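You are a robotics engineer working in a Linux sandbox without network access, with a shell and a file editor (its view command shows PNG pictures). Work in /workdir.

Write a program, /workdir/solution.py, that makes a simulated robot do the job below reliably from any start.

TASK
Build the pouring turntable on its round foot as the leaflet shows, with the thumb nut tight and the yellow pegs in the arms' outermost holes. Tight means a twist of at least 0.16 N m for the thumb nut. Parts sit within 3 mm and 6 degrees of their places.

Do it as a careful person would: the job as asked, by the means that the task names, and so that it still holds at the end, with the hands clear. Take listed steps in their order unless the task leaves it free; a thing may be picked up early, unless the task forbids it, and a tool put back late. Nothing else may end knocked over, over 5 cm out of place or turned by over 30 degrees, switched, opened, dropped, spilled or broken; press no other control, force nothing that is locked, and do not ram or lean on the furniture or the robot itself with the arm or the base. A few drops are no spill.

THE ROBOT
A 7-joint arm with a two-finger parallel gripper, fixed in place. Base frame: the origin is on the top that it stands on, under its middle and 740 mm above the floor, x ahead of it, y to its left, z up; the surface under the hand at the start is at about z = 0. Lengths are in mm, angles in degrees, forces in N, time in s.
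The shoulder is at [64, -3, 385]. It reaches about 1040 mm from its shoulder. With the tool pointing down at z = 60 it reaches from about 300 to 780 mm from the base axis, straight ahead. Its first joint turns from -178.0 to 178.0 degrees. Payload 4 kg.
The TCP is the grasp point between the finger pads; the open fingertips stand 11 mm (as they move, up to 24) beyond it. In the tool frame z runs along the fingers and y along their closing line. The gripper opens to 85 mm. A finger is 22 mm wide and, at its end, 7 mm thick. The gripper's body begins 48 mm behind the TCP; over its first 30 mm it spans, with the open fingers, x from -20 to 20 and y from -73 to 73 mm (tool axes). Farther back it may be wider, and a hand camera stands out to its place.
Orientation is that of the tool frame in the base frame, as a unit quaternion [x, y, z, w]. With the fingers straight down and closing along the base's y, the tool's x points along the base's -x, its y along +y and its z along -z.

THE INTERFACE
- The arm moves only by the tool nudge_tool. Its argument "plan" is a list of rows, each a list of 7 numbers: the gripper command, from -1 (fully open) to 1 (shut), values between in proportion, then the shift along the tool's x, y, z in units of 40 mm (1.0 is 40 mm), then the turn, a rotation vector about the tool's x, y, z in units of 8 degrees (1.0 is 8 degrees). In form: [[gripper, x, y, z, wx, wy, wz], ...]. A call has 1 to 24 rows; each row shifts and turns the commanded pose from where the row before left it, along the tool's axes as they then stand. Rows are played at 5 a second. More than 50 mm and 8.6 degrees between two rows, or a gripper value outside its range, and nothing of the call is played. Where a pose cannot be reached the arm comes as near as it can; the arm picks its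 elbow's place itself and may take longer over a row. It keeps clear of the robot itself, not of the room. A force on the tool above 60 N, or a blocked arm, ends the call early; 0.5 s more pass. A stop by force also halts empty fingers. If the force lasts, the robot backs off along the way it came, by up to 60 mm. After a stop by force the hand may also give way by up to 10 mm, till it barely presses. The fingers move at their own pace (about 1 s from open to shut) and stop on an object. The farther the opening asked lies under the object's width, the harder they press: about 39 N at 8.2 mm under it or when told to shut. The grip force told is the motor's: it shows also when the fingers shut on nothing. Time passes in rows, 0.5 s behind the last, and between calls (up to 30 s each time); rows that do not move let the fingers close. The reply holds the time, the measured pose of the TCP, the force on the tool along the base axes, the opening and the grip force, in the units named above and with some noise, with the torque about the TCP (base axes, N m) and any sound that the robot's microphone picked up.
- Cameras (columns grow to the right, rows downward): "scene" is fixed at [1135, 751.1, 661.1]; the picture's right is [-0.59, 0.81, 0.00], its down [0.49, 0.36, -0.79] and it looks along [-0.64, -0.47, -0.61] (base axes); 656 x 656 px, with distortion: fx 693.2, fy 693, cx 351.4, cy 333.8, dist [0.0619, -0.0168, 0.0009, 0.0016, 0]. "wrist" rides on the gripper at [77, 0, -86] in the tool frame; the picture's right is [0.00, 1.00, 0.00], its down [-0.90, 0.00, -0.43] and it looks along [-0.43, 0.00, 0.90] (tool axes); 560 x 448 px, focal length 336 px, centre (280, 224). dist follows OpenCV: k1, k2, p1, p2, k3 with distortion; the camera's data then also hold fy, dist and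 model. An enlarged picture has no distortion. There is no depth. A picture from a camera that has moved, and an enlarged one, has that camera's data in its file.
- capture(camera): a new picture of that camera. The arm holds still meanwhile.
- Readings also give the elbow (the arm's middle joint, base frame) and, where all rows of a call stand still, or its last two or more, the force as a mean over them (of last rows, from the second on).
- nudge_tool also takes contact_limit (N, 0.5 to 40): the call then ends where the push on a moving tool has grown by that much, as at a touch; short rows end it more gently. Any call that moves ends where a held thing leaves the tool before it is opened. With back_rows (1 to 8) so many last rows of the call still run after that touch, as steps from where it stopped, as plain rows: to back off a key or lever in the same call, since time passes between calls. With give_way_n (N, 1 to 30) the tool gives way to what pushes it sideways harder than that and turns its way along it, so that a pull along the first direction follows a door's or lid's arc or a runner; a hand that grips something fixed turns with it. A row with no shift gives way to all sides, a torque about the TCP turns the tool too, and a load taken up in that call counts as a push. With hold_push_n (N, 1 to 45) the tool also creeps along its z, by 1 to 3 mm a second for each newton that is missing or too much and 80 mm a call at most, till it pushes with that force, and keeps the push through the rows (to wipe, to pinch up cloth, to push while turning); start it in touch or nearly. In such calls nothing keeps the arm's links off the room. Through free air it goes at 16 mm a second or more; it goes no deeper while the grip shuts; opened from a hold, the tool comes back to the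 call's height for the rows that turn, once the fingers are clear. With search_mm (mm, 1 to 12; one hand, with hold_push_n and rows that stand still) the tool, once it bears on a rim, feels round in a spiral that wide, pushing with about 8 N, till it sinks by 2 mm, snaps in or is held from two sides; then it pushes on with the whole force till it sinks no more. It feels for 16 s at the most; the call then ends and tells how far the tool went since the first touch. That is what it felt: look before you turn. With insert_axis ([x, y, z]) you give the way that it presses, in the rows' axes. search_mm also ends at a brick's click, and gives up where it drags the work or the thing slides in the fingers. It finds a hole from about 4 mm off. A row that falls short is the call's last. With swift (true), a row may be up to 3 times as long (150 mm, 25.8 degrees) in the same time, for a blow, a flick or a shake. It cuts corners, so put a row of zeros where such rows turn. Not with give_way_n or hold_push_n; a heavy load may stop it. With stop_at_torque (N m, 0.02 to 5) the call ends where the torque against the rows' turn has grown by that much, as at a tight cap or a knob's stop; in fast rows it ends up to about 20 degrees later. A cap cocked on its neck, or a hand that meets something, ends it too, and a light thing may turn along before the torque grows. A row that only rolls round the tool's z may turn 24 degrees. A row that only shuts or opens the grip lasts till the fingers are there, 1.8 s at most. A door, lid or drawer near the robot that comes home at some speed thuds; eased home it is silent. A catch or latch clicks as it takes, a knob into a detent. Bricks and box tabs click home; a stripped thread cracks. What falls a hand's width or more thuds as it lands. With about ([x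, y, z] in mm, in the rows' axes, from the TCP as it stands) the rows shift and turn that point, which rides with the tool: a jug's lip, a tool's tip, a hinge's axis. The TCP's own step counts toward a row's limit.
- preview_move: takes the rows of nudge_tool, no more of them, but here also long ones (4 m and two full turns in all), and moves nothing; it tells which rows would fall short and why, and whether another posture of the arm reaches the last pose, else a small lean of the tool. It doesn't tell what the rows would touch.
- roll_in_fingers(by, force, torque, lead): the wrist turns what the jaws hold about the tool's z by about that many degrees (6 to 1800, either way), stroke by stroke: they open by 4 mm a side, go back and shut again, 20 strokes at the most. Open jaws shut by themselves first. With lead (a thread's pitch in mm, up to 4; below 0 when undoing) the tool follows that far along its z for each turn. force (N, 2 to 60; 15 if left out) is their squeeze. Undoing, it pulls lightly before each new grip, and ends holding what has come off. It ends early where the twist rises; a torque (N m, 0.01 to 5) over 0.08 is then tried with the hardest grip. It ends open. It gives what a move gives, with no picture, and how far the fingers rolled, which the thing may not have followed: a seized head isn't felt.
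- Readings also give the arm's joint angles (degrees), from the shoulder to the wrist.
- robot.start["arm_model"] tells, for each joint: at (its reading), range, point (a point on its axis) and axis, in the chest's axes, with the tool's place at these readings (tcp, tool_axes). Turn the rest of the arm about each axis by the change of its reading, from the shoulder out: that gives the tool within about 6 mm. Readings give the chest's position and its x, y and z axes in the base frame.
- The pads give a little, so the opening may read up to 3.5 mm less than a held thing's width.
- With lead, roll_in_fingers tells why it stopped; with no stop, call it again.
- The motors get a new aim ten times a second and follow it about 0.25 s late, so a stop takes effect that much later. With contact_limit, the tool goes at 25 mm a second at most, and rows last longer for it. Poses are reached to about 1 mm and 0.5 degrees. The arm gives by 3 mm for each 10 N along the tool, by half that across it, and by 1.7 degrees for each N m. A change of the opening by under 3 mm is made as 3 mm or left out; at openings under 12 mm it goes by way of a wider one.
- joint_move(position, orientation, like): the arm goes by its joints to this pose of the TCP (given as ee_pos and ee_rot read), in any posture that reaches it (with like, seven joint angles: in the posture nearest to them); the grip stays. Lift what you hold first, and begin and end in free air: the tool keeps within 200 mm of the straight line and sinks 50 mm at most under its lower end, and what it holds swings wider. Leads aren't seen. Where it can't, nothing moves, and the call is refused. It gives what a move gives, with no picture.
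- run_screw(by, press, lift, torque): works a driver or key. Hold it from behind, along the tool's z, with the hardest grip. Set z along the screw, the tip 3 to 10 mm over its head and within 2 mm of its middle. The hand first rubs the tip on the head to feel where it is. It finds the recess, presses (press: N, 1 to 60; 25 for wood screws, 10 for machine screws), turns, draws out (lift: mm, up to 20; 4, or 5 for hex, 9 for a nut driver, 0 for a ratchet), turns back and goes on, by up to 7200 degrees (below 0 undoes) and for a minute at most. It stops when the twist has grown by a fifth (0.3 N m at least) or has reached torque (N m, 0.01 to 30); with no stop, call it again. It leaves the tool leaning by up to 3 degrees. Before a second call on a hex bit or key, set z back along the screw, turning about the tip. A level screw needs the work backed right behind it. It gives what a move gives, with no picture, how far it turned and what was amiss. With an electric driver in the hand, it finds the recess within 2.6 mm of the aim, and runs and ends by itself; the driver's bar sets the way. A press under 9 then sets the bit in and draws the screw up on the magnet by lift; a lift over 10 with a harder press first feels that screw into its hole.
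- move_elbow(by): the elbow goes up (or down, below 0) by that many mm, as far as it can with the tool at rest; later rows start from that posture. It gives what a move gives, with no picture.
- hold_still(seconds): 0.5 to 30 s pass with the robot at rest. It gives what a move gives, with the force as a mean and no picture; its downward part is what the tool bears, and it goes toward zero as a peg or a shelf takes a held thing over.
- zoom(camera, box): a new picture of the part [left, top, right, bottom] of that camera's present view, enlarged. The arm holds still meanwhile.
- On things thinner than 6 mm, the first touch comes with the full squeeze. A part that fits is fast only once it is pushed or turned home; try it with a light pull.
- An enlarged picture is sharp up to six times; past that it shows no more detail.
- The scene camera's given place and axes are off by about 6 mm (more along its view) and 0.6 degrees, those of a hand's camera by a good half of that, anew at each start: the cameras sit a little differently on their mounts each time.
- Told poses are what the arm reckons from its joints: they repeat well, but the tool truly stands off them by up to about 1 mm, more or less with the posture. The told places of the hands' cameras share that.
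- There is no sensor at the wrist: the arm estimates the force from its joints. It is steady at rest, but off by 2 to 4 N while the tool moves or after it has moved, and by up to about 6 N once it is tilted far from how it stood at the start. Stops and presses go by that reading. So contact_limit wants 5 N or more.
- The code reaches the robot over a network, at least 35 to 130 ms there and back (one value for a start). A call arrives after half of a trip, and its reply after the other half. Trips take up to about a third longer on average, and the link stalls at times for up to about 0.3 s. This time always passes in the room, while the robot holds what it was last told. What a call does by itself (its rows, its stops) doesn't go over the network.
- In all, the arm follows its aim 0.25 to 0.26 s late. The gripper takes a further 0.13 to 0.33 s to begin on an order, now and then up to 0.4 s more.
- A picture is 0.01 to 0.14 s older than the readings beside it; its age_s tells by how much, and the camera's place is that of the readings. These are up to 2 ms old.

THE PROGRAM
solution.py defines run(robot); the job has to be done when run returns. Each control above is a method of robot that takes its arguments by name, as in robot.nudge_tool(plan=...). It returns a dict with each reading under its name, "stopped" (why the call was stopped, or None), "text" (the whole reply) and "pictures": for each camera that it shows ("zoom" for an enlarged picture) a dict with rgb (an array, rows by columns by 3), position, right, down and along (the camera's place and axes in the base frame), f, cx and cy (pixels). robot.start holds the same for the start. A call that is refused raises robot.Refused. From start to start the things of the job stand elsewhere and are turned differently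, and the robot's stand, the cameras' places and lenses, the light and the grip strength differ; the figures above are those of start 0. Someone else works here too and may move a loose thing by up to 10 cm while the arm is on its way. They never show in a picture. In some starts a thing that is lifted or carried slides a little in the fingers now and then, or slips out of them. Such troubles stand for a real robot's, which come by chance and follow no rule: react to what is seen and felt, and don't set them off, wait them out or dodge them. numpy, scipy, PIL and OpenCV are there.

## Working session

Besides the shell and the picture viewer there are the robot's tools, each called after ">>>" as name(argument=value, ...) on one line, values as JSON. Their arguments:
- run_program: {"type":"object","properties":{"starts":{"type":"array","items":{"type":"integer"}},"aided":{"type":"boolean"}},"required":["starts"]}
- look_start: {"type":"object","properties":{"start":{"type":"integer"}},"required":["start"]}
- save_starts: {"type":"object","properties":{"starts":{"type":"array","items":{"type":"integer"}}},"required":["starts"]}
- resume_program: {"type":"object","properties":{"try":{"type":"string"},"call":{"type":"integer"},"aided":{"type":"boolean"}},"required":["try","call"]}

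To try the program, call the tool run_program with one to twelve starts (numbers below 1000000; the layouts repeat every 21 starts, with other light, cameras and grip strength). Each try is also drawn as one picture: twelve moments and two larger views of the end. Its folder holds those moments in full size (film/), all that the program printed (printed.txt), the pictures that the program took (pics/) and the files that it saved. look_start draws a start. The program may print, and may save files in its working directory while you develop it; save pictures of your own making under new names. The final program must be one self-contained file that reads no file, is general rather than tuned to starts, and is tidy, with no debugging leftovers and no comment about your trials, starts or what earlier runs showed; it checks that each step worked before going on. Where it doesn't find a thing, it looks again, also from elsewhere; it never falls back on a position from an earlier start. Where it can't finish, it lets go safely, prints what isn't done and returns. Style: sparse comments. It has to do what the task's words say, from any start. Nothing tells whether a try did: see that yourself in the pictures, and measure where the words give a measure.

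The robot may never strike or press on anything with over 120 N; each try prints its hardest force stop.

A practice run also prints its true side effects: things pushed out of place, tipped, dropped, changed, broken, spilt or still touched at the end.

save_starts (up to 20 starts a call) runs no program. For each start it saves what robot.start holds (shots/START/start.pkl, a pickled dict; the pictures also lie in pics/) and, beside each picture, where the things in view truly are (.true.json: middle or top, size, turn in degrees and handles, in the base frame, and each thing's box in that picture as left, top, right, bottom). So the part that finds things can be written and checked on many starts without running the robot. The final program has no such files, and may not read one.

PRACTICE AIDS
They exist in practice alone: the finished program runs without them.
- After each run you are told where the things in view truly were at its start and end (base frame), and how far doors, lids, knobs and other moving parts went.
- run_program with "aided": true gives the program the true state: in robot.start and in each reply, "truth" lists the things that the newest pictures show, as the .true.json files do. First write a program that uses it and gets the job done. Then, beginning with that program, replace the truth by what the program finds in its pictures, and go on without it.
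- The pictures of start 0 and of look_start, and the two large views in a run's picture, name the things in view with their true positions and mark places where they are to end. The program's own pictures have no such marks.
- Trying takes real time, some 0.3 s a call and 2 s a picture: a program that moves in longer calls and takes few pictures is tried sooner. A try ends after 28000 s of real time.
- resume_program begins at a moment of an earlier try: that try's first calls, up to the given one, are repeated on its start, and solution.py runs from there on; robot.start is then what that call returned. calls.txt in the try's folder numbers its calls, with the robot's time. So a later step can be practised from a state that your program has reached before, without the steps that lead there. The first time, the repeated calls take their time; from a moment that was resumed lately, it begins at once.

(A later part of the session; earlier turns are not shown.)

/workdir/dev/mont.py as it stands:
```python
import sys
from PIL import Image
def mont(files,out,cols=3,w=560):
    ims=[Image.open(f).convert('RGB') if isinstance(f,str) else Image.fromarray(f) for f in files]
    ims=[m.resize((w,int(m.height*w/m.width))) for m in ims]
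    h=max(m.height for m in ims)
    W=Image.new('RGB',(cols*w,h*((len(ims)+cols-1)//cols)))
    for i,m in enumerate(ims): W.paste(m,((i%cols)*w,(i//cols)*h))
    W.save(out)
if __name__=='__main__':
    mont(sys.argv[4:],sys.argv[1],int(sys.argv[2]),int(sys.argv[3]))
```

>>> run_program(starts=[0])

```text
start 0: the program ran to its end; ended at 87 s after 66 calls; force stops 0; side effects: none; picture: runs/004_start0/film.png
truly, at the start (base frame, mm): turntable foot middle [437.0, 211.0, 52.0], turned 170.0 degrees; brass spacer middle [273.0, 385.0, 15.0], turned 171.0 degrees; thrust bearing middle [262.0, 316.0, 15.0], turned 171.0 degrees; turntable hub middle [248.0, 227.0, 27.0], turned -169.0 degrees; drip guard middle [121.0, 251.0, 16.0], turned -179.0 degrees; short turntable arm middle [774.0, 273.0, 15.0], turned -74.0 degrees; long turntable arm middle [851.0, 295.0, 15.0], turned -74.0 degrees; steel washer middle [188.0, 403.0, 19.0], turned 171.0 degrees; canvas peg middle [658.0, 334.0, 34.0], turned -164.0 degrees; canvas peg middle [674.0, 277.0, 34.0], turned -164.0 degrees; canvas peg middle [690.0, 219.0, 34.0], turned -164.0 degrees; canvas peg middle [707.0, 161.0, 34.0], turned -164.0 degrees; thumb nut middle [103.0, 401.0, 16.0], turned 171.0 degrees; parts board middle [174.0, 299.0, 9.0], turned 171.0 degrees
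truly, at the end (base frame, mm): turntable foot middle [437.0, 211.0, 52.0], turned 170.0 degrees; brass spacer middle [273.0, 385.0, 15.0], turned 171.0 degrees; turntable hub middle [248.0, 227.0, 27.0], turned -169.0 degrees; drip guard middle [121.0, 251.0, 16.0], turned -179.0 degrees; short turntable arm middle [774.0, 273.0, 15.0], turned -74.0 degrees; long turntable arm middle [851.0, 295.0, 15.0], turned -74.0 degrees; steel washer middle [188.0, 403.0, 19.0], turned 171.0 degrees; canvas peg middle [658.0, 334.0, 34.0], turned -164.0 degrees; canvas peg middle [674.0, 277.0, 34.0], turned -164.0 degrees; canvas peg middle [690.0, 219.0, 34.0], turned -164.0 degrees; canvas peg middle [707.0, 161.0, 34.0], turned -164.0 degrees; thumb nut middle [103.0, 401.0, 16.0], turned 171.0 degrees; parts board middle [174.0, 299.0, 9.0], turned 171.0 degrees; parts board middle [764.0, 270.0, 12.0], turned -164.0 degrees
.  ] p [399.8 400.1  21. ] F [ 1.8 -2.7  4.2] [0.39, 0.27, 0.02] None
z1 t 57.1 d [-0.   0.   0.1] [-0.06 -0.15 -0.  ] p [399.8 400.1  20.9] F [ 1.2 -3.   6.3] [0.33, 0.27, 0.02] None
grip 36 -> 36.5 0.1 [400.4 399.4  36.9] [ 1.9 -0.8 -0.7]
go [400. 400.   0.] err [ 0.4  0.  23.2] [-0.04  0.11  0.03] F [ 1.  -3.1  1.1] w 36.5 q [ 61.  60.  20.  90. -30.  35.  19.] stopped in row 9: the force on the tool changed by as much as was asked; the commanded pose now lies on the row's line, as far along as the tool got
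['t: 61.6', 'ee_pos: [400.4, 400.0, 23.2]']
hold [400.4 400.   23.2] [ 1.2 -3.2  0.9]
z1 t 64.3 d [0. 0. 0.] [0. 0. 0.] p [400.4 400.   23.2] F [ 0.6 -3.8  3.2] [0.58, 0.14, 0.07] None
z1 t 65.5 d [0. 0. 0.] [0. 0. 0.] p [400.4 400.   23.2] F [ 0.1 -4.4  5.1] [0.57, 0.14, 0.08] None
z1 t 66.6 d [0. 0. 0.] [0. 0. 0.] p [400.4 400.   23.2] F [-0.2 -5.   7. ] [0.57, 0.16, 0.09] None
grip 24 -> 24.5 0.1 [399.  399.8  37. ] [-0.1 -1.9  0. ]
go [400. 400.   0.] err [-0.4  0.1 24.2] [ 0.09 -0.21  0.03] F [ 1.  -1.1  1.5] w 24.5 q [ 61.  60.  19.  90. -30.  35.  19.] stopped in row 9: the force on the tool changed by as much as was asked; the commanded pose now lies on the row's line, as far along as the tool got
['t: 71.0', 'ee_pos: [399.6, 400.1, 24.2]']
hold [399.4 400.1  24.2] [ 1.1 -1.3  1.4]
z1 t 73.7 d [0.07 0.07 0.1 ] [ 0.15 -0.06  0.  ] p [399.5 400.1  24.1] F [ 0.6 -1.8  3.7] [0.15, 0.12, -0.02] None
z1 t 74.9 d [0. 0. 0.] [0. 0. 0.] p [399.5 400.1  24.1] F [ 0.1 -2.4  5.8] [0.12, 0.14, -0.02] None
z1 t 76.0 d [0. 0. 0.] [-0.06 -0.15 -0.  ] p [399.5 400.1  24.1] F [-0.5 -2.9  7.7] [0.11, 0.15, -0.02] None
grip 0 -> 0.0 29.2 [400.2 399.5  36.6] [ 0.8 -1.5  0. ]
go [400. 400.   0.] err [-0.3 -0.1 24.1] [0.   0.   0.03] F [ 1.2 -1.   1.5] w 0.0 q [ 61.  60.  19.  90. -30.  35.  19.] stopped in row 10: the force on the tool changed by as much as was asked; the commanded pose now lies on the row's line, as far along as the tool got
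['t: 80.5', 'ee_pos: [399.7, 399.9, 24.1]']
hold [399.7 399.9  24.1] [ 1.  -1.1  1.1]
z1 t 83.3 d [0.07 0.07 0.  ] [ 0.04 -0.11 -0.  ] p [399.8 399.9  24.1] F [ 0.5 -1.5  3.5] [0.17, 0.14, 0.05] None
z1 t 84.4 d [0. 0. 0.] [0. 0. 0.] p [399.8 399.9  24.1] F [ 0.  -2.2  5.6] [0.18, 0.13, 0.05] None
z1 t 85.6 d [0.  0.  0.1] [0. 0. 0.] p [399.8 399.9  24. ] F [-0.4 -2.7  7.4] [0.15, 0.16, 0.07] None
go [400. 400. 100.] err [-0.5 -0.9 -2.7] [ 0.04 -0.11  0.03] F [ 2.  -1.7  0.4] w 0.0 q [ 62.  52.  22.  91. -26.  42.  16.] None
```

```bash
cd /workdir; cat $(ls -d runs/* | tail -1)/printed.txt | cut -c1-230 | head -70
```

```text
go [400. 400. 100.] err [ 0.6 -0.4  0.6] [ 0.04 -0.11  0.03] F [ 1.  -1.4  2.2] w 85.2 q [ 63.  52.  24.  91. -27.  43.  17.] None
zero t 4.8 d [ 0.35 -1.06 -0.3 ] [0.06 0.15 0.  ] p [400.1 400.6 100.9] F [ 0.  -1.6  1.3] [0.31, -0.05, -0.12] None
zero t 5.6 d [-0.07  0.07 -0.  ] [-0.06 -0.15 -0.  ] p [400.1 400.5 100.9] F [ 0.  -1.9  1.4] [0.35, -0.06, -0.12] None
zero t 6.3 d [ 0.07 -0.07  0.  ] [0.06 0.15 0.  ] p [400.1 400.6 100.9] F [ 0.  -1.9  1.5] [0.36, -0.05, -0.12] None
zero t 7.1 d [0. 0. 0.] [0. 0. 0.] p [400.1 400.6 100.9] F [ 0.1 -1.6  1.4] [0.31, -0.04, -0.12] None
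hold [400.1 400.6 100.9] [ 0.  -1.8  1.4]
hold [400.1 400.6 100.9] [-0.2 -1.9  1.5]
x.3 t 11.0 d [-0.07  0.07 -0.  ] [0. 0. 0.] p [400.1 400.5 100.9] F [-0.1 -1.8  1.5] [0.34, -0.06, -0.12] None
x.3 t 11.7 d [ 0.07 -0.07  0.  ] [0. 0. 0.] p [400.1 400.6 100.9] F [-0.2 -1.9  1.5] [0.35, -0.09, -0.12] None
x.3 t 12.5 d [0.99 0.14 0.  ] [-0.06 -0.15 -0.  ] p [400.9 401.2 100.9] F [-0.1 -0.7  1.2] [0.18, -0.08, -0.1] None
x.3 t 13.3 d [-0.07  0.07 -0.  ] [0. 0. 0.] p [400.9 401.1 100.9] F [ 0.  -0.8  1.2] [0.19, -0.06, -0.1] None
x.3 t 14.0 d [ 0.07 -0.07  0.  ] [0.06 0.15 0.  ] p [400.9 401.2 100.9] F [-0.1 -0.6  1.2] [0.17, -0.07, -0.1] None
y1 t 14.8 d [0.85 1.27 0.4 ] [-0.06 -0.15 -0.  ] p [402.4 400.9 100.5] F [ 1.3 -1.6  1.7] [0.27, 0.17, -0.12] None
y1 t 15.6 d [-0.35  0.92  0.2 ] [0. 0. 0.] p [402.8 400.  100.3] F [ 0.3 -1.9  1.1] [0.3, 0.04, -0.11] None
y1 t 16.3 d [-0.07  1.2  -0.3 ] [0. 0. 0.] p [403.6 399.1 100.6] F [ 0.6 -1.9  0.4] [0.31, 0.11, -0.11] None
y1 t 17.1 d [-0.21  0.92  0.2 ] [0. 0. 0.] p [404.1 398.3 100.4] F [-0.7 -2.4  0.3] [0.39, -0.05, -0.1] None
y1 t 17.8 d [-0.43  1.13  0.1 ] [0. 0. 0.] p [404.6 397.2 100.3] F [ 0.5 -0.5  0.7] [0.13, 0.13, -0.11] None
z3 t 18.6 d [ 0.63 -0.07  3.2 ] [0. 0. 0.] p [405.  397.7  97.1] F [ 0.6 -0.5  0. ] [0.19, 0.11, -0.06] None
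z3 t 19.4 d [-0.07 -0.07  2.3 ] [0.06 0.15 0.  ] p [404.9 397.7  94.8] F [-0.2 -1.9  1.5] [0.4, 0.0, 0.02] None
z3 t 20.1 d [-0.16  0.14  3.4 ] [-0.06 -0.15 -0.  ] p [404.9 397.5  91.4] F [ 0.3 -1.2  0.4] [0.27, 0.02, 0.03] None
z3 t 20.9 d [ 0.07 -0.07  2.4 ] [0.06 0.15 0.  ] p [404.9 397.6  89. ] F [ 0.3 -0.5  0.8] [0.17, 0.04, 0.0] None
z-3+00 t 22.1 d [ 0.01 -0.   -2.8 ] [0. 0. 0.] p [404.9 397.6  91.8] F [-0.6 -1.4  0.7] [0.18, -0.03, -0.05] None
z-3+00 t 23.2 d [ 0.08  0.21 -3.1 ] [0. 0. 0.] p [405.1 397.5  94.9] F [ 0.  -2.1 -0.7] [0.3, 0.03, -0.01] None
z-3+00 t 24.4 d [-0.2  -0.21 -2.7 ] [0. 0. 0.] p [404.8 397.5  97.6] F [-0.6 -1.6  0.1] [0.21, -0.08, -0.09] None
z-3+00 t 25.5 d [ 0.15 -0.   -2.8 ] [0. 0. 0.] p [404.9 397.6 100.4] F [ 0.4 -0.9  0.6] [0.12, 0.03, -0.07] None
z20 t 28.1 d [-0.3  -0.21 20.2 ] [-0.06 -0.15 -0.  ] p [404.6 397.6  80.2] F [ 0.3 -1.7  1.7] [0.29, 0.06, -0.05] None
z20 t 30.6 d [ -0.1   -0.55 -20.2 ] [ 0.06  0.15 -0.15] p [404.1 397.9 100.4] F [ 1.  -2.4  1.3] [0.25, 0.01, -0.09] None
z20 t 33.2 d [ 0.12  0.5  20.1 ] [-0.06 -0.15  0.15] p [404.6 397.7  80.3] F [0.2 0.9 1.9] [-0.18, -0.09, -0.13] None
z20 t 35.8 d [ -0.03  -0.06 -20.3 ] [ 0.06  0.15 -0.15] p [404.5 397.7 100.6] F [ 1.5 -0.7  1. ] [0.2, 0.12, -0.08] None
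grip 85 -> 85.2 0.1 [400.2 399.6  40. ] [-0.4 -1.5  1.8]
go [400. 400.   0.] err [ 0.3 -0.1 10.8] [-0.04  0.11  0.03] F [ 0.3 -2.   1.5] w 85.2 q [ 61.  62.  20.  90. -32.  34.  21.] stopped in row 19: the force on the tool changed by as much as was asked; the commanded pose now lies on
['t: 41.8', 'ee_pos: [400.3, 399.9, 10.8]']
hold [400.2 400.1  10.8] [ 0.5 -1.6  1.5]
z1 t 44.5 d [0. 0. 0.] [-0.04  0.11 -0.  ] p [400.2 400.1  10.8] F [-0.1 -2.2  3.7] [0.33, 0.03, 0.0] None
z1 t 45.7 d [0.  0.  0.1] [0. 0. 0.] p [400.2 400.1  10.7] F [-0.8 -2.9  5.9] [0.31, 0.01, 0.01] None
z1 t 46.8 d [0. 0. 0.] [0. 0. 0.] p [400.2 400.1  10.7] F [-1.1 -3.6  8. ] [0.32, 0.04, 0.01] None
grip 50 -> 50.4 0.1 [399.6 399.9  37.3] [ 0.4 -2.8  1.3]
go [400. 400.   0.] err [ 0.2  0.1 21. ] [ 0.19 -0.17  0.03] F [ 1.3 -3.   0.2] w 50.4 q [ 61.  60.  20.  90. -31.  35.  20.] stopped in row 12: the force on the tool changed by as much as was asked; the commanded pose now lies on
['t: 52.1', 'ee_pos: [400.2, 400.1, 21.0]']
hold [400.2 400.3  21. ] [ 1.5 -2.5 -0.3]
z1 t 54.8 d [-0.42 -0.14 -0.  ] [-0.04  0.11 -0.  ] p [399.8 400.1  21. ] F [ 2.3 -1.7  1.7] [0.43, 0.2, 0.02] None
z1 t 56.0 d [0. 0. 0.] [ 0.04 -0.11  0.  ] p [399.8 400.1  21. ] F [ 1.8 -2.7  4.2] [0.39, 0.27, 0.02] None
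z1 t 57.1 d [-0.   0.   0.1] [-0.06 -0.15 -0.  ] p [399.8 400.1  20.9] F [ 1.2 -3.   6.3] [0.33, 0.27, 0.02] None
grip 36 -> 36.5 0.1 [400.4 399.4  36.9] [ 1.9 -0.8 -0.7]
go [400. 400.   0.] err [ 0.4  0.  23.2] [-0.04  0.11  0.03] F [ 1.  -3.1  1.1] w 36.5 q [ 61.  60.  20.  90. -30.  35.  19.] stopped in row 9: the force on the tool changed by as much as was asked; the commanded pose now lies on 
['t: 61.6', 'ee_pos: [400.4, 400.0, 23.2]']
hold [400.4 400.   23.2] [ 1.2 -3.2  0.9]
z1 t 64.3 d [0. 0. 0.] [0. 0. 0.] p [400.4 400.   23.2] F [ 0.6 -3.8  3.2] [0.58, 0.14, 0.07] None
z1 t 65.5 d [0. 0. 0.] [0. 0. 0.] p [400.4 400.   23.2] F [ 0.1 -4.4  5.1] [0.57, 0.14, 0.08] None
z1 t 66.6 d [0. 0. 0.] [0. 0. 0.] p [400.4 400.   23.2] F [-0.2 -5.   7. ] [0.57, 0.16, 0.09] None
grip 24 -> 24.5 0.1 [399.  399.8  37. ] [-0.1 -1.9  0. ]
go [400. 400.   0.] err [-0.4  0.1 24.2] [ 0.09 -0.21  0.03] F [ 1.  -1.1  1.5] w 24.5 q [ 61.  60.  19.  90. -30.  35.  19.] stopped in row 9: the force on the tool changed by as much as was asked; the commanded pose now lies on 
['t: 71.0', 'ee_pos: [399.6, 400.1, 24.2]']
hold [399.4 400.1  24.2] [ 1.1 -1.3  1.4]
z1 t 73.7 d [0.07 0.07 0.1 ] [ 0.15 -0.06  0.  ] p [399.5 400.1  24.1] F [ 0.6 -1.8  3.7] [0.15, 0.12, -0.02] None
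z1 t 74.9 d [0. 0. 0.] [0. 0. 0.] p [399.5 400.1  24.1] F [ 0.1 -2.4  5.8] [0.12, 0.14, -0.02] None
z1 t 76.0 d [0. 0. 0.] [-0.06 -0.15 -0.  ] p [399.5 400.1  24.1] F [-0.5 -2.9  7.7] [0.11, 0.15, -0.02] None
grip 0 -> 0.0 29.2 [400.2 399.5  36.6] [ 0.8 -1.5  0. ]
go [400. 400.   0.] err [-0.3 -0.1 24.1] [0.   0.   0.03] F [ 1.2 -1.   1.5] w 0.0 q [ 61.  60.  19.  90. -30.  35.  19.] stopped in row 10: the force on the tool changed by as much as was asked; the commanded pose now lies on the
['t: 80.5', 'ee_pos: [399.7, 399.9, 24.1]']
hold [399.7 399.9  24.1] [ 1.  -1.1  1.1]
z1 t 83.3 d [0.07 0.07 0.  ] [ 0.04 -0.11 -0.  ] p [399.8 399.9  24.1] F [ 0.5 -1.5  3.5] [0.17, 0.14, 0.05] None
z1 t 84.4 d [0. 0. 0.] [0. 0. 0.] p [399.8 399.9  24.1] F [ 0.  -2.2  5.6] [0.18, 0.13, 0.05] None
z1 t 85.6 d [0.  0.  0.1] [0. 0. 0.] p [399.8 399.9  24. ] F [-0.4 -2.7  7.4] [0.15, 0.16, 0.07] None
go [400. 400. 100.] err [-0.5 -0.9 -2.7] [ 0.04 -0.11  0.03] F [ 2.  -1.7  0.4] w 0.0 q [ 62.  52.  22.  91. -26.  42.  16.] None
```

```bash
cd /workdir; cat > dev/chk.py <<'EOF'
import pickle,glob,numpy as np
a=np.radians(25.5)
MR=np.array([[0,1,0],[-np.cos(a),0,-np.sin(a)],[-np.sin(a),0,np.cos(a)]]).T
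o=[]
for s in range(20):
    d=pickle.load(open(f'shots/{s}/start.pkl','rb')); k=d['pictures']['wrist']
    M=np.array([k['right'],k['down'],k['along']]).T; R=M@MR.T
    o.append(R.T@(k['position']-np.array(d['ee_pos'])))
    if s<3: print(R.round(4), {x:y for x,y in k.items() if x!='rgb'}.keys())
print(np.mean(o,0),np.std(o,0))
o=[]
for f in sorted(glob.glob('runs/003_start0/*.pkl')):
    d=pickle.load(open(f,'rb'));k=d['pic']
    M=np.array([k['right'],k['down'],k['along']]).T; R=M@MR.T
    o.append(np.r_[R.T@(k['position']-d['p']),np.degrees((R.T@d['R'])[[2,0,1],[1,2,0]])])
print(np.mean(o,0),np.std(o,0))
EOF
python3 dev/chk.py; python3 -c "import cv2,scipy;print(cv2.__version__,scipy.__version__)"
```

```text
[[-1.0e+00  7.0e-04 -0.0e+00]
 [ 6.0e-04  1.0e+00  1.1e-03]
 [ 0.0e+00  1.1e-03 -1.0e+00]] dict_keys(['position', 'right', 'down', 'along', 'f', 'cx', 'cy', 'age_s'])
[[-1.0e+00 -1.0e-04  1.8e-03]
 [-1.0e-04  1.0e+00 -7.0e-04]
 [-1.8e-03 -7.0e-04 -1.0e+00]] dict_keys(['position', 'right', 'down', 'along', 'f', 'cx', 'cy', 'age_s'])
[[-9.999e-01  3.000e-04 -1.100e-03]
 [ 2.000e-04  1.000e+00  3.000e-04]
 [ 1.100e-03  3.000e-04 -9.999e-01]] dict_keys(['position', 'right', 'down', 'along', 'f', 'cx', 'cy', 'age_s'])
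[ 7.69571804e+01 -1.40000000e-05 -8.59076673e+01] [0.77266747 0.69468611 0.18476057]
[ 7.67142892e+01 -5.17832400e-01 -8.60030610e+01  2.10783474e-02
 -1.72338115e-02 -5.01812109e-02] [0.60415795 0.44857591 0.21586112 0.08176323 0.07276136 0.05633923]
4.12.0 1.16.1
```

```bash
cd /workdir; cat >> dev/chk.py <<'EOF'
print()
for f in sorted(glob.glob('runs/003_start0/*.pkl')):
    d=pickle.load(open(f,'rb'));k=d['pic']
    M=np.array([k['right'],k['down'],k['along']]).T; R=M@MR.T
    print(f[-16:],d['p'],round(np.degrees(np.arctan2(R[1,0],R[0,0]))),(R.T@(k['position']-d['p'])).round(2),(k['position']-d['p']-R@[77,0,-86]).round(2),np.degrees((R.T@d['R'])[[2,0,1],[1,2,0]]).round(2))
EOF
python3 dev/chk.py | tail -25
```

```text
rt0/001_over.pkl [300.6 299.5 299.1] 100 [ 76.77  -1.06 -86.02] [-1.01 -0.42  0.02] [ 0.02 -0.06 -0.06]
0/002_spacer.pkl [272.7 385.2 110. ] 100 [ 76.56  -1.17 -86.1 ] [-1.08 -0.63  0.1 ] [-0.06  0.05 -0.06]
0/003_spacer.pkl [272.8 384.5 110.8] 10 [ 76.03  -0.1  -85.87] [-0.99 -0.07 -0.13] [-0.05 -0.04  0.03]
/004_bearing.pkl [263.4 315.4 108.6] 100 [ 76.88  -1.09 -86.06] [-1.05 -0.31  0.07] [ 0.04 -0.12 -0.03]
/005_bearing.pkl [261.1 316.4 109.2] 10 [ 76.35  -0.24 -86.25] [-0.69  0.13  0.24] [-0.02  0.01  0.02]
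art0/006_hub.pkl [248.1 226.8 109.3] 100 [ 76.79  -0.89 -85.9 ] [-0.84 -0.36 -0.1 ] [ 0.11  0.01 -0.07]
art0/007_hub.pkl [249.  226.5 110.9] 10 [ 7.600e+01  4.000e-02 -8.588e+01] [-0.99 -0.2  -0.12] [-0.06 -0.03  0.06]
t0/008_guard.pkl [120.7 251.  139.3] 100 [ 76.65  -0.52 -86.04] [-0.45 -0.43  0.03] [ 0.05 -0.09 -0.11]
t0/009_guard.pkl [121.5 251.1 141. ] 9 [ 7.596e+01  8.000e-02 -8.606e+01] [-1.01 -0.25  0.06] [-0.   -0.05 -0.05]
0/010_washer.pkl [188.5 403.2 109.9] 100 [ 77.    -0.57 -85.91] [-0.56 -0.11 -0.09] [-0.   -0.05 -0.01]
0/011_washer.pkl [187.7 403.1 109.6] 10 [ 75.89   0.33 -85.6 ] [-1.04 -0.51 -0.4 ] [0.   0.03 0.01]
art0/012_nut.pkl [102.9 400.6 109. ] 100 [ 76.83  -1.   -86.13] [-0.96 -0.34  0.12] [-0.01 -0.08 -0.02]
art0/013_nut.pkl [102.4 401.3 110.6] 10 [ 7.601e+01 -7.000e-02 -8.573e+01] [-1.   -0.1  -0.26] [-0.   -0.02 -0.04]
/014_spindle.pkl [437.7 210.1 143.7] 10 [ 76.13  -0.24 -86.05] [-0.89  0.1   0.06] [ 0.16 -0.11 -0.03]
rt0/015_foot.pkl [437.7 210.1 143.7] 10 [ 75.87  -1.05 -85.89] [-1.29  0.85 -0.1 ] [ 0.32 -0.16 -0.01]
/016_spindle.pkl [436.6 212.1 144.6] 100 [ 76.41  -0.85 -85.95] [-0.71 -0.72 -0.04] [ 0.02 -0.03 -0.12]
rt0/017_foot.pkl [436.6 212.1 144.6] 100 [ 76.27  -0.77 -85.76] [-0.62 -0.85 -0.24] [ 0.01 -0.02 -0.18]
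/018_spindle.pkl [436.9 210.7 142.8] -170 [ 77.51   0.14 -86.24] [-0.54  0.05  0.25] [ 0.02 -0.03  0.  ]
rt0/019_foot.pkl [436.9 210.7 142.8] -170 [ 7.730e+01  5.000e-02 -8.636e+01] [-0.31 -0.    0.35] [ 0.01 -0.02 -0.03]
art0/020_peg.pkl [638.  333.5 155.2] 160 [ 77.19  -0.33 -86.09] [-0.29 -0.25  0.08] [ 0.04  0.11 -0.05]
/021_armsall.pkl [638.  333.5 155.2] 160 [ 77.15  -0.4  -86.2 ] [-0.27 -0.33  0.2 ] [ 0.05  0.11 -0.05]
t0/022_short.pkl [764.7 272.5 102.1] 163 [ 77.85  -0.82 -85.71] [-0.88 -0.53 -0.66] [-0.09  0.1  -0.13]
023_shortall.pkl [764.7 272.5 102.1] 163 [ 77.91  -0.99 -85.61] [-0.95 -0.67 -0.79] [-0.1   0.14 -0.13]
rt0/024_long.pkl [820.9 295.6 101.5] 161 [ 77.23  -0.58 -86.35] [-0.51 -0.53  0.05] [ 0.03 -0.03 -0.08]
/025_longall.pkl [820.9 295.6 101.5] 161 [ 77.32  -0.83 -86.34] [-0.6  -0.74 -0.06] [ 0.02 -0.03 -0.09]
```

```bash
cd /workdir; cat > dev/meas.py <<'EOF'
import pickle,glob,numpy as np,cv2
from scipy.ndimage import map_coordinates,gaussian_filter
from scipy.optimize import least_squares
from scipy.spatial.transform import Rotation as Rot
class V:
    def __init__(s,f):
        d=pickle.load(open(f,'rb'));k=d['pic'];s.d=d;s.rgb=k['rgb']
        s.img=cv2.GaussianBlur(k['rgb'].astype(np.float32),(0,0),0.8)
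        s.M0=np.array([k['right'],k['down'],k['along']]).T;s.C0=np.array(k['position']);s.f,s.cx,s.cy=k['f'],k['cx'],k['cy'];s.cal(np.zeros(6))
    def cal(s,c): s.C=s.C0+s.M0@c[:3]; s.M=s.M0@Rot.from_rotvec(np.radians(c[3:])).as_matrix(); return s
    def pr(s,P):
        v=(np.asarray(P)-s.C)@s.M; return np.stack([s.cx-.5+s.f*v[...,0]/v[...,2],s.cy-.5+s.f*v[...,1]/v[...,2]],-1)
    def at(s,u,z):
        u=np.asarray(u,float);d=np.stack([(u[...,0]+.5-s.cx)/s.f,(u[...,1]+.5-s.cy)/s.f,np.ones(u.shape[:-1])],-1)@s.M.T
        return s.C+d*((z-s.C[2])/d[...,2])[...,None]
    def samp(s,P):
        u=s.pr(P).astype(np.float32); return cv2.remap(s.img,u[...,0],u[...,1],cv2.INTER_LINEAR,borderMode=cv2.BORDER_REPLICATE)
    def ortho(s,c,half,res):
        g=np.arange(-half,half+1e-6,res);X,Y=np.meshgrid(g,-g)
        return s.samp(np.stack([X+c[0],Y+c[1],X*0+c[2]],-1))
def circ(v,c,r,rng=1.0):
    c=np.array(c,float);a=np.linspace(0,2*np.pi,120,endpoint=False);n=np.stack([np.cos(a),np.sin(a),0*a],1)
    for it in range(4):
        t=np.linspace(-rng,rng,81);p=v.samp(c+n[:,None]*(r+t)[None,:,None]);g=np.linalg.norm(np.gradient(p,axis=1),axis=2)
        g=gaussian_filter(g,(0,1.5));rr=r+t[g.argmax(1)];E=c+n*rr[:,None]
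        s=least_squares(lambda x:np.hypot(E[:,0]-x[0],E[:,1]-x[1])-x[2],[c[0],c[1],r],loss='cauchy',f_scale=.05)
        c[:2]=s.x[:2];r=s.x[2];rng=max(rng/2,.4)
    return c,r,np.median(abs(s.fun))
def coarse(v,c,r,half=8):
    res=.2;im=v.ortho(c,half+r+2,res).mean(2);k=int((r+2)/res);g=np.arange(-k,k+1)*res;D=np.hypot(*np.meshgrid(g,g))
    gx,gy=cv2.Sobel(im,5,1,0),cv2.Sobel(im,5,0,1);m=np.hypot(gx,gy)+10;X,Y=np.meshgrid(g,g);W=np.exp(-(D-r)**2/.3)/(D+1e-9)
    s=cv2.filter2D(gx/m,-1,(W*X).astype('f'))+cv2.filter2D(gy/m,-1,(W*Y).astype('f'));s[:k]=0;s[-k:]=0;s[:,:k]=0;s[:,-k:]=0
    i,j=np.unravel_index(abs(s).argmax(),s.shape);h=half+r+2
    return np.array([c[0]-h+j*res,c[1]+h-i*res,c[2]])
if __name__=='__main__':
    D='runs/003_start0/'
    L={'spacer':([273,385,21],5.4),'bearing':([262,316,20],5.4),'hub':([248,227,46],5.4),'washer':([188,403,20],5.4),'nut':([103,401,23],4.2),'spindle':([437,211,104],3.1)}
    obs=[]
    for n,(c,r) in L.items():
        for f in sorted(glob.glob(D+f'*_{n}.pkl')):
            v=V(f);cc,rr,e=circ(v,coarse(v,c,r),r);print(n,cc.round(2),round(rr,3),round(e,3));obs.append((n,v,v.pr(cc),cc,rr))
    names=list(L)
    def res(x):
        o=[]
        for n,v,u,_,_ in obs:
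            v.cal(x[:6]);i=names.index(n);o+=list(v.at(u,L[n][0][2]+x[18+i])[:2]-x[6+2*i:8+2*i])
        return np.r_[o,x[:3]/3*.2,x[3:6]/.3*.2,x[18:]/.3*.2]
    x=least_squares(res,np.r_[np.zeros(6),np.ravel([L[n][0][:2] for n in names]),np.zeros(6)]);print(x.x.round(2));print(x.fun.round(2))
    np.save('dev/cal0.npy',x.x[:6])
    for n,v,u,_,r in obs:
        v.cal(x.x[:6]);c,rr,e=circ(v,v.at(u,L[n][0][2]),r,.4)
        a=np.linspace(0,2*np.pi,200);t=np.arange(1,24,.02);p=v.samp(c+np.stack([np.cos(a),np.sin(a),0*a],1)[:,None]*t[None,:,None])
        g=np.median(np.linalg.norm(np.gradient(p,axis=1),axis=2),0);pk=[(round(t[i],2),round(float(g[i]),1)) for i in range(5,len(t)-5) if g[i]==g[i-5:i+6].max() and g[i]>.5]
        print(n,c.round(2),round(rr,3),[(float(a),b) for a,b in pk])
EOF
python3 dev/meas.py; python3 -c "
import pickle;print(pickle.load(open('runs/003_start0/001_over.pkl','rb'))['keys'])"; ls runs/004_start0/pics
```

```text
spacer [274.07 386.22  21.  ] 5.351 0.015
spacer [273.36 382.74  21.  ] 5.351 0.012
bearing [263.61 317.38  20.  ] 5.346 0.018
bearing [262.96 313.67  20.  ] 5.33 0.018
hub [249.97 228.45  46.  ] 5.296 0.025
hub [249.21 224.44  46.  ] 5.302 0.022
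washer [189.09 404.9   20.  ] 5.347 0.015
washer [188.21 400.65  20.  ] 5.33 0.017
nut [104.53 402.46  23.  ] 4.365 0.015
nut [103.75 398.79  23.  ] 4.356 0.014
spindle [437.42 208.57 104.  ] 3.03 0.028
spindle [438.47 212.11 104.  ] 3.037 0.031
spindle [434.78 213.41 104.  ] 3.027 0.02
[-2.6400e+00  7.5000e-01  1.1600e+00 -6.0000e-02  4.0000e-02  5.0000e-02
  2.7180e+02  3.8488e+02  2.6139e+02  3.1592e+02  2.4768e+02  2.2687e+02
  1.8674e+02  4.0314e+02  1.0222e+02  4.0104e+02  4.3611e+02  2.1094e+02
  6.0000e-02 -1.0000e-02 -1.2000e-01 -6.0000e-02  5.0000e-02  1.0000e-01]
[-0.05 -0.14  0.05  0.14 -0.05 -0.06  0.05  0.06 -0.03  0.08  0.03 -0.08
  0.07  0.19 -0.07 -0.19  0.   -0.06 -0.    0.06  0.03  0.03 -0.   -0.12
 -0.03  0.09 -0.18  0.05  0.08 -0.04  0.02  0.04  0.04 -0.01 -0.08 -0.04
  0.03  0.07]
spacer [271.76 384.72  21.  ] 5.335 [(5.32, 10.9), (11.52, 3.0), (11.82, 1.8)]
spacer [271.84 385.03  21.  ] 5.336 [(5.34, 14.6), (11.52, 8.4), (11.88, 2.1)]
bearing [261.32 315.87  20.  ] 5.327 [(5.32, 12.0), (17.5, 4.1), (18.04, 0.9)]
bearing [261.44 315.96  20.  ] 5.311 [(5.3, 15.2), (17.48, 8.2), (18.0, 0.8)]
hub [247.63 227.    46.  ] 5.271 [(5.28, 3.8)]
hub [247.78 226.78  46.  ] 5.282 [(5.28, 3.7)]
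washer [186.81 403.38  20.  ] 5.327 [(5.34, 11.0), (14.5, 4.3), (15.06, 1.5)]
washer [186.69 402.95  20.  ] 5.311 [(5.3, 18.2), (14.48, 11.7), (15.08, 1.4)]
nut [102.23 400.96  23.  ] 4.35 [(4.36, 4.4), (14.56, 1.9), (14.92, 0.6)]
nut [102.24 401.09  23.  ] 4.342 [(4.34, 5.0), (14.56, 1.8)]
spindle [436.06 210.95 104.  ] 3.02 [(2.98, 5.2)]
spindle [436.09 210.75 104.  ] 3.022 [(3.0, 7.4)]
spindle [436.15 211.04 104.  ] 3.012 [(3.0, 10.1)]
['stopped', 'text', 'taken', 'truth', 'pictures']
000_scene.json
000_scene.png
000_wrist.json
000_wrist.png
081_wrist.json
081_wrist.png
```

```bash
cd /workdir; cat > dev/meas2.py <<'EOF'
import sys;sys.path.insert(0,'dev')
from meas import *
np.set_printoptions(suppress=True,linewidth=200)
D='runs/003_start0/';cal=np.load('dev/cal0.npy')
def W(n): return [V(f).cal(cal) for f in sorted(glob.glob(D+f'*_{n}.pkl'))]
def peaks(t,p,th=.4):
    g=np.median(np.linalg.norm(np.gradient(p,axis=1),axis=2),0);return [(float(round(t[i],2)),round(float(g[i]),1)) for i in range(5,len(t)-5) if g[i]==g[i-5:i+6].max() and g[i]>th]
def line(v,c,yaw,t,w,th=.4):
    d=np.array([np.cos(np.radians(yaw)),np.sin(np.radians(yaw)),0]);n=np.array([-d[1],d[0],0])
    return peaks(t,v.samp(np.array(c)+np.linspace(*w,30)[:,None,None]*n+t[None,:,None]*d),th)
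def rad(v,c,t,a0=0,a1=360,th=.3):
    a=np.radians(np.linspace(a0,a1,200));return peaks(t,v.samp(np.array(c)+np.stack([np.cos(a),np.sin(a),0*a],1)[:,None]*t[None,:,None]),th)
t=np.arange(-14,14,.04)
for v in W('hub'):
    for y in (11,101): print('hub',y,line(v,[247.7,226.9,46],y,t,(-4,4)))
    for z in (15,16,17,18,19,20): print(' flange',z,rad(v,[247.7,226.9,z],np.arange(15,24,.04),th=.15))
for v in W('guard'):
    for y in (1,91): print('guard',y,line(v,[120.3,251,23],y,np.arange(-24,24,.08),(-4,4)))
    for z in (10,11,12,13): print(' disc',z,rad(v,[120.3,251,z],np.arange(55,68,.08)))
v=W('short')[0]
for z in (15,21):
  for y in (-74,16): print('short',z,y,line(v,[773.3,273,z],y,np.arange(-24,24,.06),(-4,4)))
v=W('long')[0]
for y in (-74,16): print('long',y,line(v,[850.3,295,21],y,np.arange(-24,24,.06),(-4,4)))
for n,c,rs in (('shortall',[773.3,273,21],(-88,-64,64,88)),('longall',[850.3,295,21],(-113,-90,90,113))):
    v=W(n)[0];d=np.array([np.cos(np.radians(-74)),np.sin(np.radians(-74)),0]);H=[]
    for r in rs:
        cc,rr,e=circ(v,coarse(v,c+d*r,4.3),4.3);print(n,cc.round(2),round(rr,2),round(e,2));H.append(cc)
    print(np.linalg.norm(H[0]-H[3])/2,np.linalg.norm(H[1]-H[2])/2, line(v,c,-74,np.arange(-135,135,.2),(8,13),2))
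for v in W('foot'):
    for z in (6,8,10,12,14): print('foot',z,rad(v,[436.1,210.9,z],np.arange(70,90,.1)))
k=pickle.load(open('shots/0/start.pkl','rb'))
EOF
python3 dev/meas2.py
```

```text
hub 11 [(-9.0, 3.0), (-8.08, 4.3), (-5.08, 2.6), (4.48, 0.5), (5.04, 2.6), (7.96, 3.5), (8.92, 2.7)]
hub 101 [(-8.28, 9.3), (-4.92, 2.8), (5.16, 3.3), (8.16, 2.4), (9.56, 2.6)]
 flange 15 [(15.36, 0.2), (15.6, 0.2), (16.0, 0.2), (16.6, 0.2), (17.0, 0.2), (17.44, 0.2), (17.84, 0.2), (18.44, 0.2), (19.16, 0.4), (20.92, 0.5), (21.32, 0.7), (22.4, 0.3), (23.0, 0.2), (23.4, 0.2), (23.72, 0.2)]
 flange 16 [(15.56, 0.2), (15.96, 0.2), (16.44, 0.2), (16.76, 0.2), (17.52, 0.2), (18.44, 0.2), (19.4, 0.5), (20.48, 0.5), (21.64, 0.4), (22.68, 0.3), (23.2, 0.2)]
 flange 17 [(15.52, 0.2), (15.88, 0.2), (16.24, 0.2), (16.56, 0.2), (17.0, 0.2), (17.6, 0.2), (18.24, 0.2), (19.72, 0.8), (20.24, 1.5), (21.28, 0.3), (22.16, 0.3), (23.16, 0.3)]
 flange 18 [(15.32, 0.2), (15.64, 0.2), (15.96, 0.2), (16.64, 0.2), (17.36, 0.2), (17.92, 0.2), (18.52, 0.2), (19.48, 0.8), (20.08, 3.8), (20.92, 0.3), (21.56, 0.3), (21.88, 0.3), (22.4, 0.3), (23.64, 0.3)]
 flange 19 [(15.64, 0.2), (15.96, 0.2), (16.8, 0.2), (17.56, 0.2), (18.0, 0.2), (18.4, 0.2), (19.56, 2.2), (19.84, 2.3), (21.4, 0.2), (22.52, 0.3), (23.12, 0.4), (23.6, 0.3)]
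 flange 20 [(15.56, 0.2), (16.04, 0.2), (16.8, 0.2), (17.32, 0.2), (17.84, 0.2), (18.28, 0.2), (19.72, 1.6), (21.4, 0.3), (22.16, 0.3), (22.84, 0.4), (23.4, 0.3)]
hub 11 [(-8.36, 11.8), (-4.96, 2.7), (5.12, 2.5), (8.12, 1.2), (9.56, 3.3)]
hub 101 [(-9.04, 0.9), (-8.2, 0.6), (-5.16, 1.7), (-4.76, 0.5), (3.2, 0.4), (3.96, 0.5), (4.92, 2.2), (7.88, 4.0), (8.84, 4.1), (12.84, 0.4)]
 flange 15 [(15.48, 0.2), (16.2, 0.2), (16.8, 0.2), (17.12, 0.2), (17.56, 0.2), (18.04, 0.2), (19.16, 0.4), (19.88, 0.3), (20.24, 0.3), (20.52, 0.3), (20.96, 0.5), (21.4, 0.7), (22.68, 0.3), (23.04, 0.3), (23.68, 0.2)]
 flange 16 [(15.28, 0.2), (15.72, 0.2), (16.6, 0.2), (16.92, 0.2), (17.32, 0.2), (17.88, 0.2), (18.68, 0.3), (19.48, 0.5), (20.04, 0.4), (20.6, 0.5), (20.92, 0.5), (21.68, 0.4), (22.08, 0.4), (23.2, 0.3), (23.48, 0.3)]
 flange 17 [(15.6, 0.2), (16.08, 0.2), (16.72, 0.2), (17.04, 0.2), (17.56, 0.2), (17.92, 0.2), (18.36, 0.2), (19.72, 0.8), (20.08, 0.8), (21.36, 0.3), (22.2, 0.4)]
 flange 18 [(15.28, 0.2), (15.52, 0.2), (15.92, 0.2), (16.76, 0.2), (17.36, 0.2), (18.0, 0.2), (18.36, 0.2), (18.72, 0.2), (20.04, 4.1), (21.12, 0.3), (21.64, 0.3), (22.52, 0.4), (23.76, 0.3)]
 flange 19 [(15.4, 0.2), (15.64, 0.2), (16.56, 0.2), (16.96, 0.2), (17.28, 0.2), (17.52, 0.2), (18.08, 0.2), (18.44, 0.2), (19.6, 1.5), (19.88, 2.3), (21.12, 0.3), (22.24, 0.3), (22.84, 0.3), (23.12, 0.4)]
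 flange 20 [(15.28, 0.2), (15.84, 0.2), (16.56, 0.2), (17.0, 0.2), (17.36, 0.2), (17.76, 0.2), (18.48, 0.2), (19.48, 1.2), (20.36, 0.4), (21.04, 0.3), (21.56, 0.3), (22.08, 0.3), (22.88, 0.4), (23.12, 0.4), (23.36, 0.4)]
guard 1 [(-21.76, 0.9), (-20.88, 2.8), (-19.68, 6.4), (-12.96, 0.4), (-9.52, 21.7), (-3.28, 0.4), (4.16, 0.4), (7.6, 7.0), (9.12, 17.7), (19.6, 5.0), (20.88, 0.8), (21.76, 0.8), (22.4, 1.0), (23.44, 0.6)]
guard 91 [(-21.52, 0.5), (-20.0, 1.0), (-18.88, 5.9), (-18.08, 3.3), (-8.4, 16.8), (-6.96, 0.7), (-4.48, 2.3), (-3.04, 0.9), (10.24, 24.0), (16.96, 0.5), (20.16, 4.8), (21.04, 4.5), (23.2, 0.8)]
 disc 10 [(62.12, 8.5), (63.96, 0.5), (65.64, 0.3)]
 disc 11 [(61.72, 5.7), (63.4, 0.5)]
 disc 12 [(61.24, 3.1)]
 disc 13 [(60.68, 1.3), (61.8, 0.8), (64.92, 0.3)]
guard 1 [(-19.76, 3.6), (-9.84, 14.2), (-5.76, 0.4), (-4.32, 3.3), (1.12, 0.4), (2.16, 0.5), (4.24, 0.4), (8.8, 20.7), (19.2, 4.3), (21.68, 0.7)]
guard 91 [(-23.52, 0.4), (-22.72, 0.5), (-21.2, 0.6), (-19.36, 8.3), (-8.8, 15.5), (-7.44, 5.4), (5.92, 0.4), (7.84, 0.4), (9.84, 24.2), (12.0, 0.4), (17.6, 0.4), (19.84, 4.7), (22.24, 0.6), (22.88, 0.5)]
 disc 10 [(62.76, 2.6)]
 disc 11 [(62.28, 5.0), (64.44, 0.5)]
 disc 12 [(61.88, 5.4)]
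 disc 13 [(61.48, 5.8), (63.48, 0.5), (65.24, 0.3)]
short 15 -74 [(-23.34, 0.4), (-21.66, 0.4), (-17.7, 0.4), (-15.96, 8.1), (-14.64, 0.7), (-14.16, 0.8), (-13.38, 0.7), (-12.12, 0.6), (-11.52, 0.4), (-10.8, 0.5), (-9.84, 9.3), (-8.58, 0.5), (-7.8, 0.7), (-7.26, 0.7), (-6.48, 0.7), (-5.1, 0.5), (-4.56, 0.5), (-3.24, 0.5), (-2.22, 0.5), (-1.32, 0.4), (-0.24, 0.4), (0.12, 0.5), (1.08, 0.4), (2.46, 0.5), (3.54, 0.4), (4.8, 0.4), (5.52, 0.6), (6.12, 0.7), (7.08, 4.7), (8.94, 5.0), (9.72, 0.4), (11.04, 0.5), (11.4, 0.5), (12.06, 0.4), (12.48, 0.4), (13.2, 0.5), (14.58, 0.6), (15.3, 0.8), (15.96, 2.3), (17.34, 0.7), (18.48, 6.9), (21.24, 0.4)]
short 15 16 [(-23.7, 0.9), (-22.2, 0.6), (-21.6, 0.8), (-20.94, 1.1), (-19.44, 5.2), (-16.14, 11.7), (-9.36, 11.1), (-8.52, 0.5), (-7.38, 0.6), (-6.96, 0.6), (-0.0, 0.9), (0.6, 0.7), (2.28, 0.8), (3.96, 1.1), (4.98, 4.0), (6.36, 0.4), (7.32, 0.4), (8.16, 0.7), (9.36, 12.6), (15.96, 6.6), (17.22, 0.6), (17.64, 0.7), (18.42, 0.5), (19.2, 0.5), (20.1, 0.6), (20.82, 0.6), (21.48, 0.5), (22.02, 0.5), (23.1, 0.7)]
short 21 -74 [(-23.52, 0.5), (-22.8, 0.4), (-21.96, 0.4), (-19.98, 0.5), (-18.18, 0.4), (-16.86, 8.9), (-16.26, 1.0), (-15.72, 0.7), (-14.94, 0.7), (-14.16, 0.7), (-13.38, 0.6), (-11.88, 0.5), (-10.92, 13.8), (-9.72, 0.5), (-7.74, 0.7), (-7.2, 0.6), (-6.48, 0.4), (-5.64, 0.5), (-4.98, 0.5), (-4.38, 0.4), (-3.9, 0.4), (-3.54, 0.4), (-2.94, 0.5), (-2.58, 0.5), (-1.74, 0.5), (-0.84, 0.4), (-0.06, 0.4), (0.36, 0.5), (0.9, 0.4), (1.8, 0.5), (3.0, 0.4), (3.84, 0.5), (5.22, 4.6), (7.02, 6.4), (8.88, 0.5), (9.54, 0.6), (10.8, 0.4), (11.4, 0.4), (12.36, 0.5), (13.74, 2.2), (15.06, 0.6), (16.14, 6.8), (21.72, 0.4), (22.68, 0.4), (23.46, 0.4)]
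short 21 16 [(-22.86, 5.4), (-21.36, 0.4), (-19.68, 12.1), (-13.2, 11.6), (-12.0, 0.5), (-11.28, 0.6), (-10.8, 0.6), (-9.84, 0.4), (-5.22, 0.4), (-4.38, 0.8), (-3.48, 0.8), (-2.22, 0.7), (-0.48, 1.1), (0.6, 3.9), (2.82, 0.5), (4.74, 13.2), (11.1, 6.8), (12.84, 0.7), (13.44, 0.5), (14.16, 0.5), (15.24, 0.6), (15.78, 0.6), (17.1, 0.6), (17.88, 0.8), (18.72, 0.7)]
long -74 [(-23.64, 0.4), (-22.86, 0.5), (-22.44, 0.4), (-22.02, 0.4), (-21.36, 0.4), (-20.58, 0.4), (-20.1, 0.4), (-19.56, 0.4), (-18.06, 0.5), (-16.92, 0.4), (-15.96, 0.5), (-15.48, 0.5), (-14.4, 0.4), (-13.14, 0.4), (-12.48, 0.4), (-11.88, 0.5), (-10.86, 0.4), (-9.18, 14.7), (-7.74, 0.4), (-6.72, 0.4), (-5.64, 0.5), (-4.98, 0.5), (-4.56, 0.5), (-3.78, 0.6), (-3.06, 0.5), (-2.64, 0.5), (-1.68, 0.5), (-1.02, 0.4), (0.42, 0.5), (0.78, 0.4), (1.38, 0.5), (2.1, 0.5), (2.58, 0.5), (3.72, 0.5), (4.38, 0.5), (5.04, 0.7), (5.76, 0.8), (7.02, 4.8), (8.34, 0.8), (9.6, 12.3), (10.68, 0.4), (12.42, 0.4), (17.76, 0.4), (20.64, 0.4), (21.6, 0.4)]
long 16 [(-22.62, 0.5), (-22.2, 0.4), (-21.06, 5.0), (-15.72, 7.6), (-8.94, 10.0), (-5.34, 0.5), (-4.2, 0.4), (-3.54, 0.4), (-2.1, 0.7), (-1.44, 0.5), (-0.0, 0.5), (0.48, 0.7), (1.14, 0.7), (3.3, 7.3), (6.36, 0.5), (7.5, 0.5), (8.04, 0.6), (9.84, 8.9), (16.44, 11.1)]
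shortall [750.21 357.27  21.  ] 4.23 0.14
shortall [756.85 333.03  21.  ] 4.16 0.17
shortall [789.65 214.32  21.  ] 4.08 0.18
shortall [796.33 190.27  21.  ] 3.97 0.24
86.62792870341379 61.57501792102032 [(-101.0, 10.0), (-17.0, 6.8), (14.0, 3.9), (16.0, 10.4), (92.0, 4.8), (99.8, 8.9)]
longall [820.46 403.33  21.  ] 4.26 0.23
longall [827.19 379.2   21.  ] 4.35 0.22
longall [873.37 210.85  21.  ] 3.96 0.18
longall [879.98 186.83  21.  ] 3.9 0.24
112.26655778383206 87.28862133708408 [(-126.4, 12.9), (-9.0, 2.3), (91.0, 3.8), (95.6, 2.1), (125.8, 8.6), (132.0, 2.9)]
foot 6 [(80.6, 2.5), (81.3, 2.3), (85.7, 0.4), (86.8, 0.4), (87.6, 0.4), (88.9, 0.3)]
foot 8 [(80.1, 3.5), (84.9, 0.4), (85.7, 0.4), (86.8, 0.4)]
foot 10 [(79.8, 3.6), (83.5, 0.5), (84.8, 0.4)]
foot 12 [(78.4, 2.4), (79.5, 2.3), (82.8, 0.5), (85.5, 0.4)]
foot 14 [(77.1, 1.4), (77.8, 1.4), (80.7, 0.4), (82.4, 0.5), (84.0, 0.4)]
foot 6 [(80.5, 3.7), (85.0, 0.4), (85.7, 0.4), (86.3, 0.4), (87.1, 0.4), (88.3, 0.4), (89.2, 0.3)]
foot 8 [(80.2, 4.9), (84.0, 0.4), (84.8, 0.4), (86.4, 0.4), (87.8, 0.3)]
foot 10 [(79.8, 4.5), (83.3, 0.4), (84.4, 0.4)]
foot 12 [(78.3, 2.7), (79.6, 2.8), (82.7, 0.4), (84.8, 0.3), (85.6, 0.4), (87.0, 0.3)]
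foot 14 [(77.9, 2.0), (80.8, 0.4), (82.1, 0.4), (85.8, 0.3)]
foot 6 [(81.8, 2.7), (85.6, 0.4), (86.6, 0.4), (87.9, 0.4)]
foot 8 [(80.5, 4.1), (84.4, 0.4), (85.9, 0.4), (87.3, 0.4)]
foot 10 [(79.8, 4.1), (83.6, 0.4), (85.6, 0.4)]
foot 12 [(78.7, 3.0), (83.0, 0.4), (84.6, 0.4)]
foot 14 [(77.5, 2.2), (80.8, 0.4), (82.3, 0.4)]
```

```bash
cd /workdir; P=runs/003_start0/pics; python3 dev/mont.py pics/m1.png 2 560 $P/025_zoom.png $P/027_zoom.png $P/004_wrist.png runs/004_start0/pics/081_wrist.png
```

```text
(no output)
```

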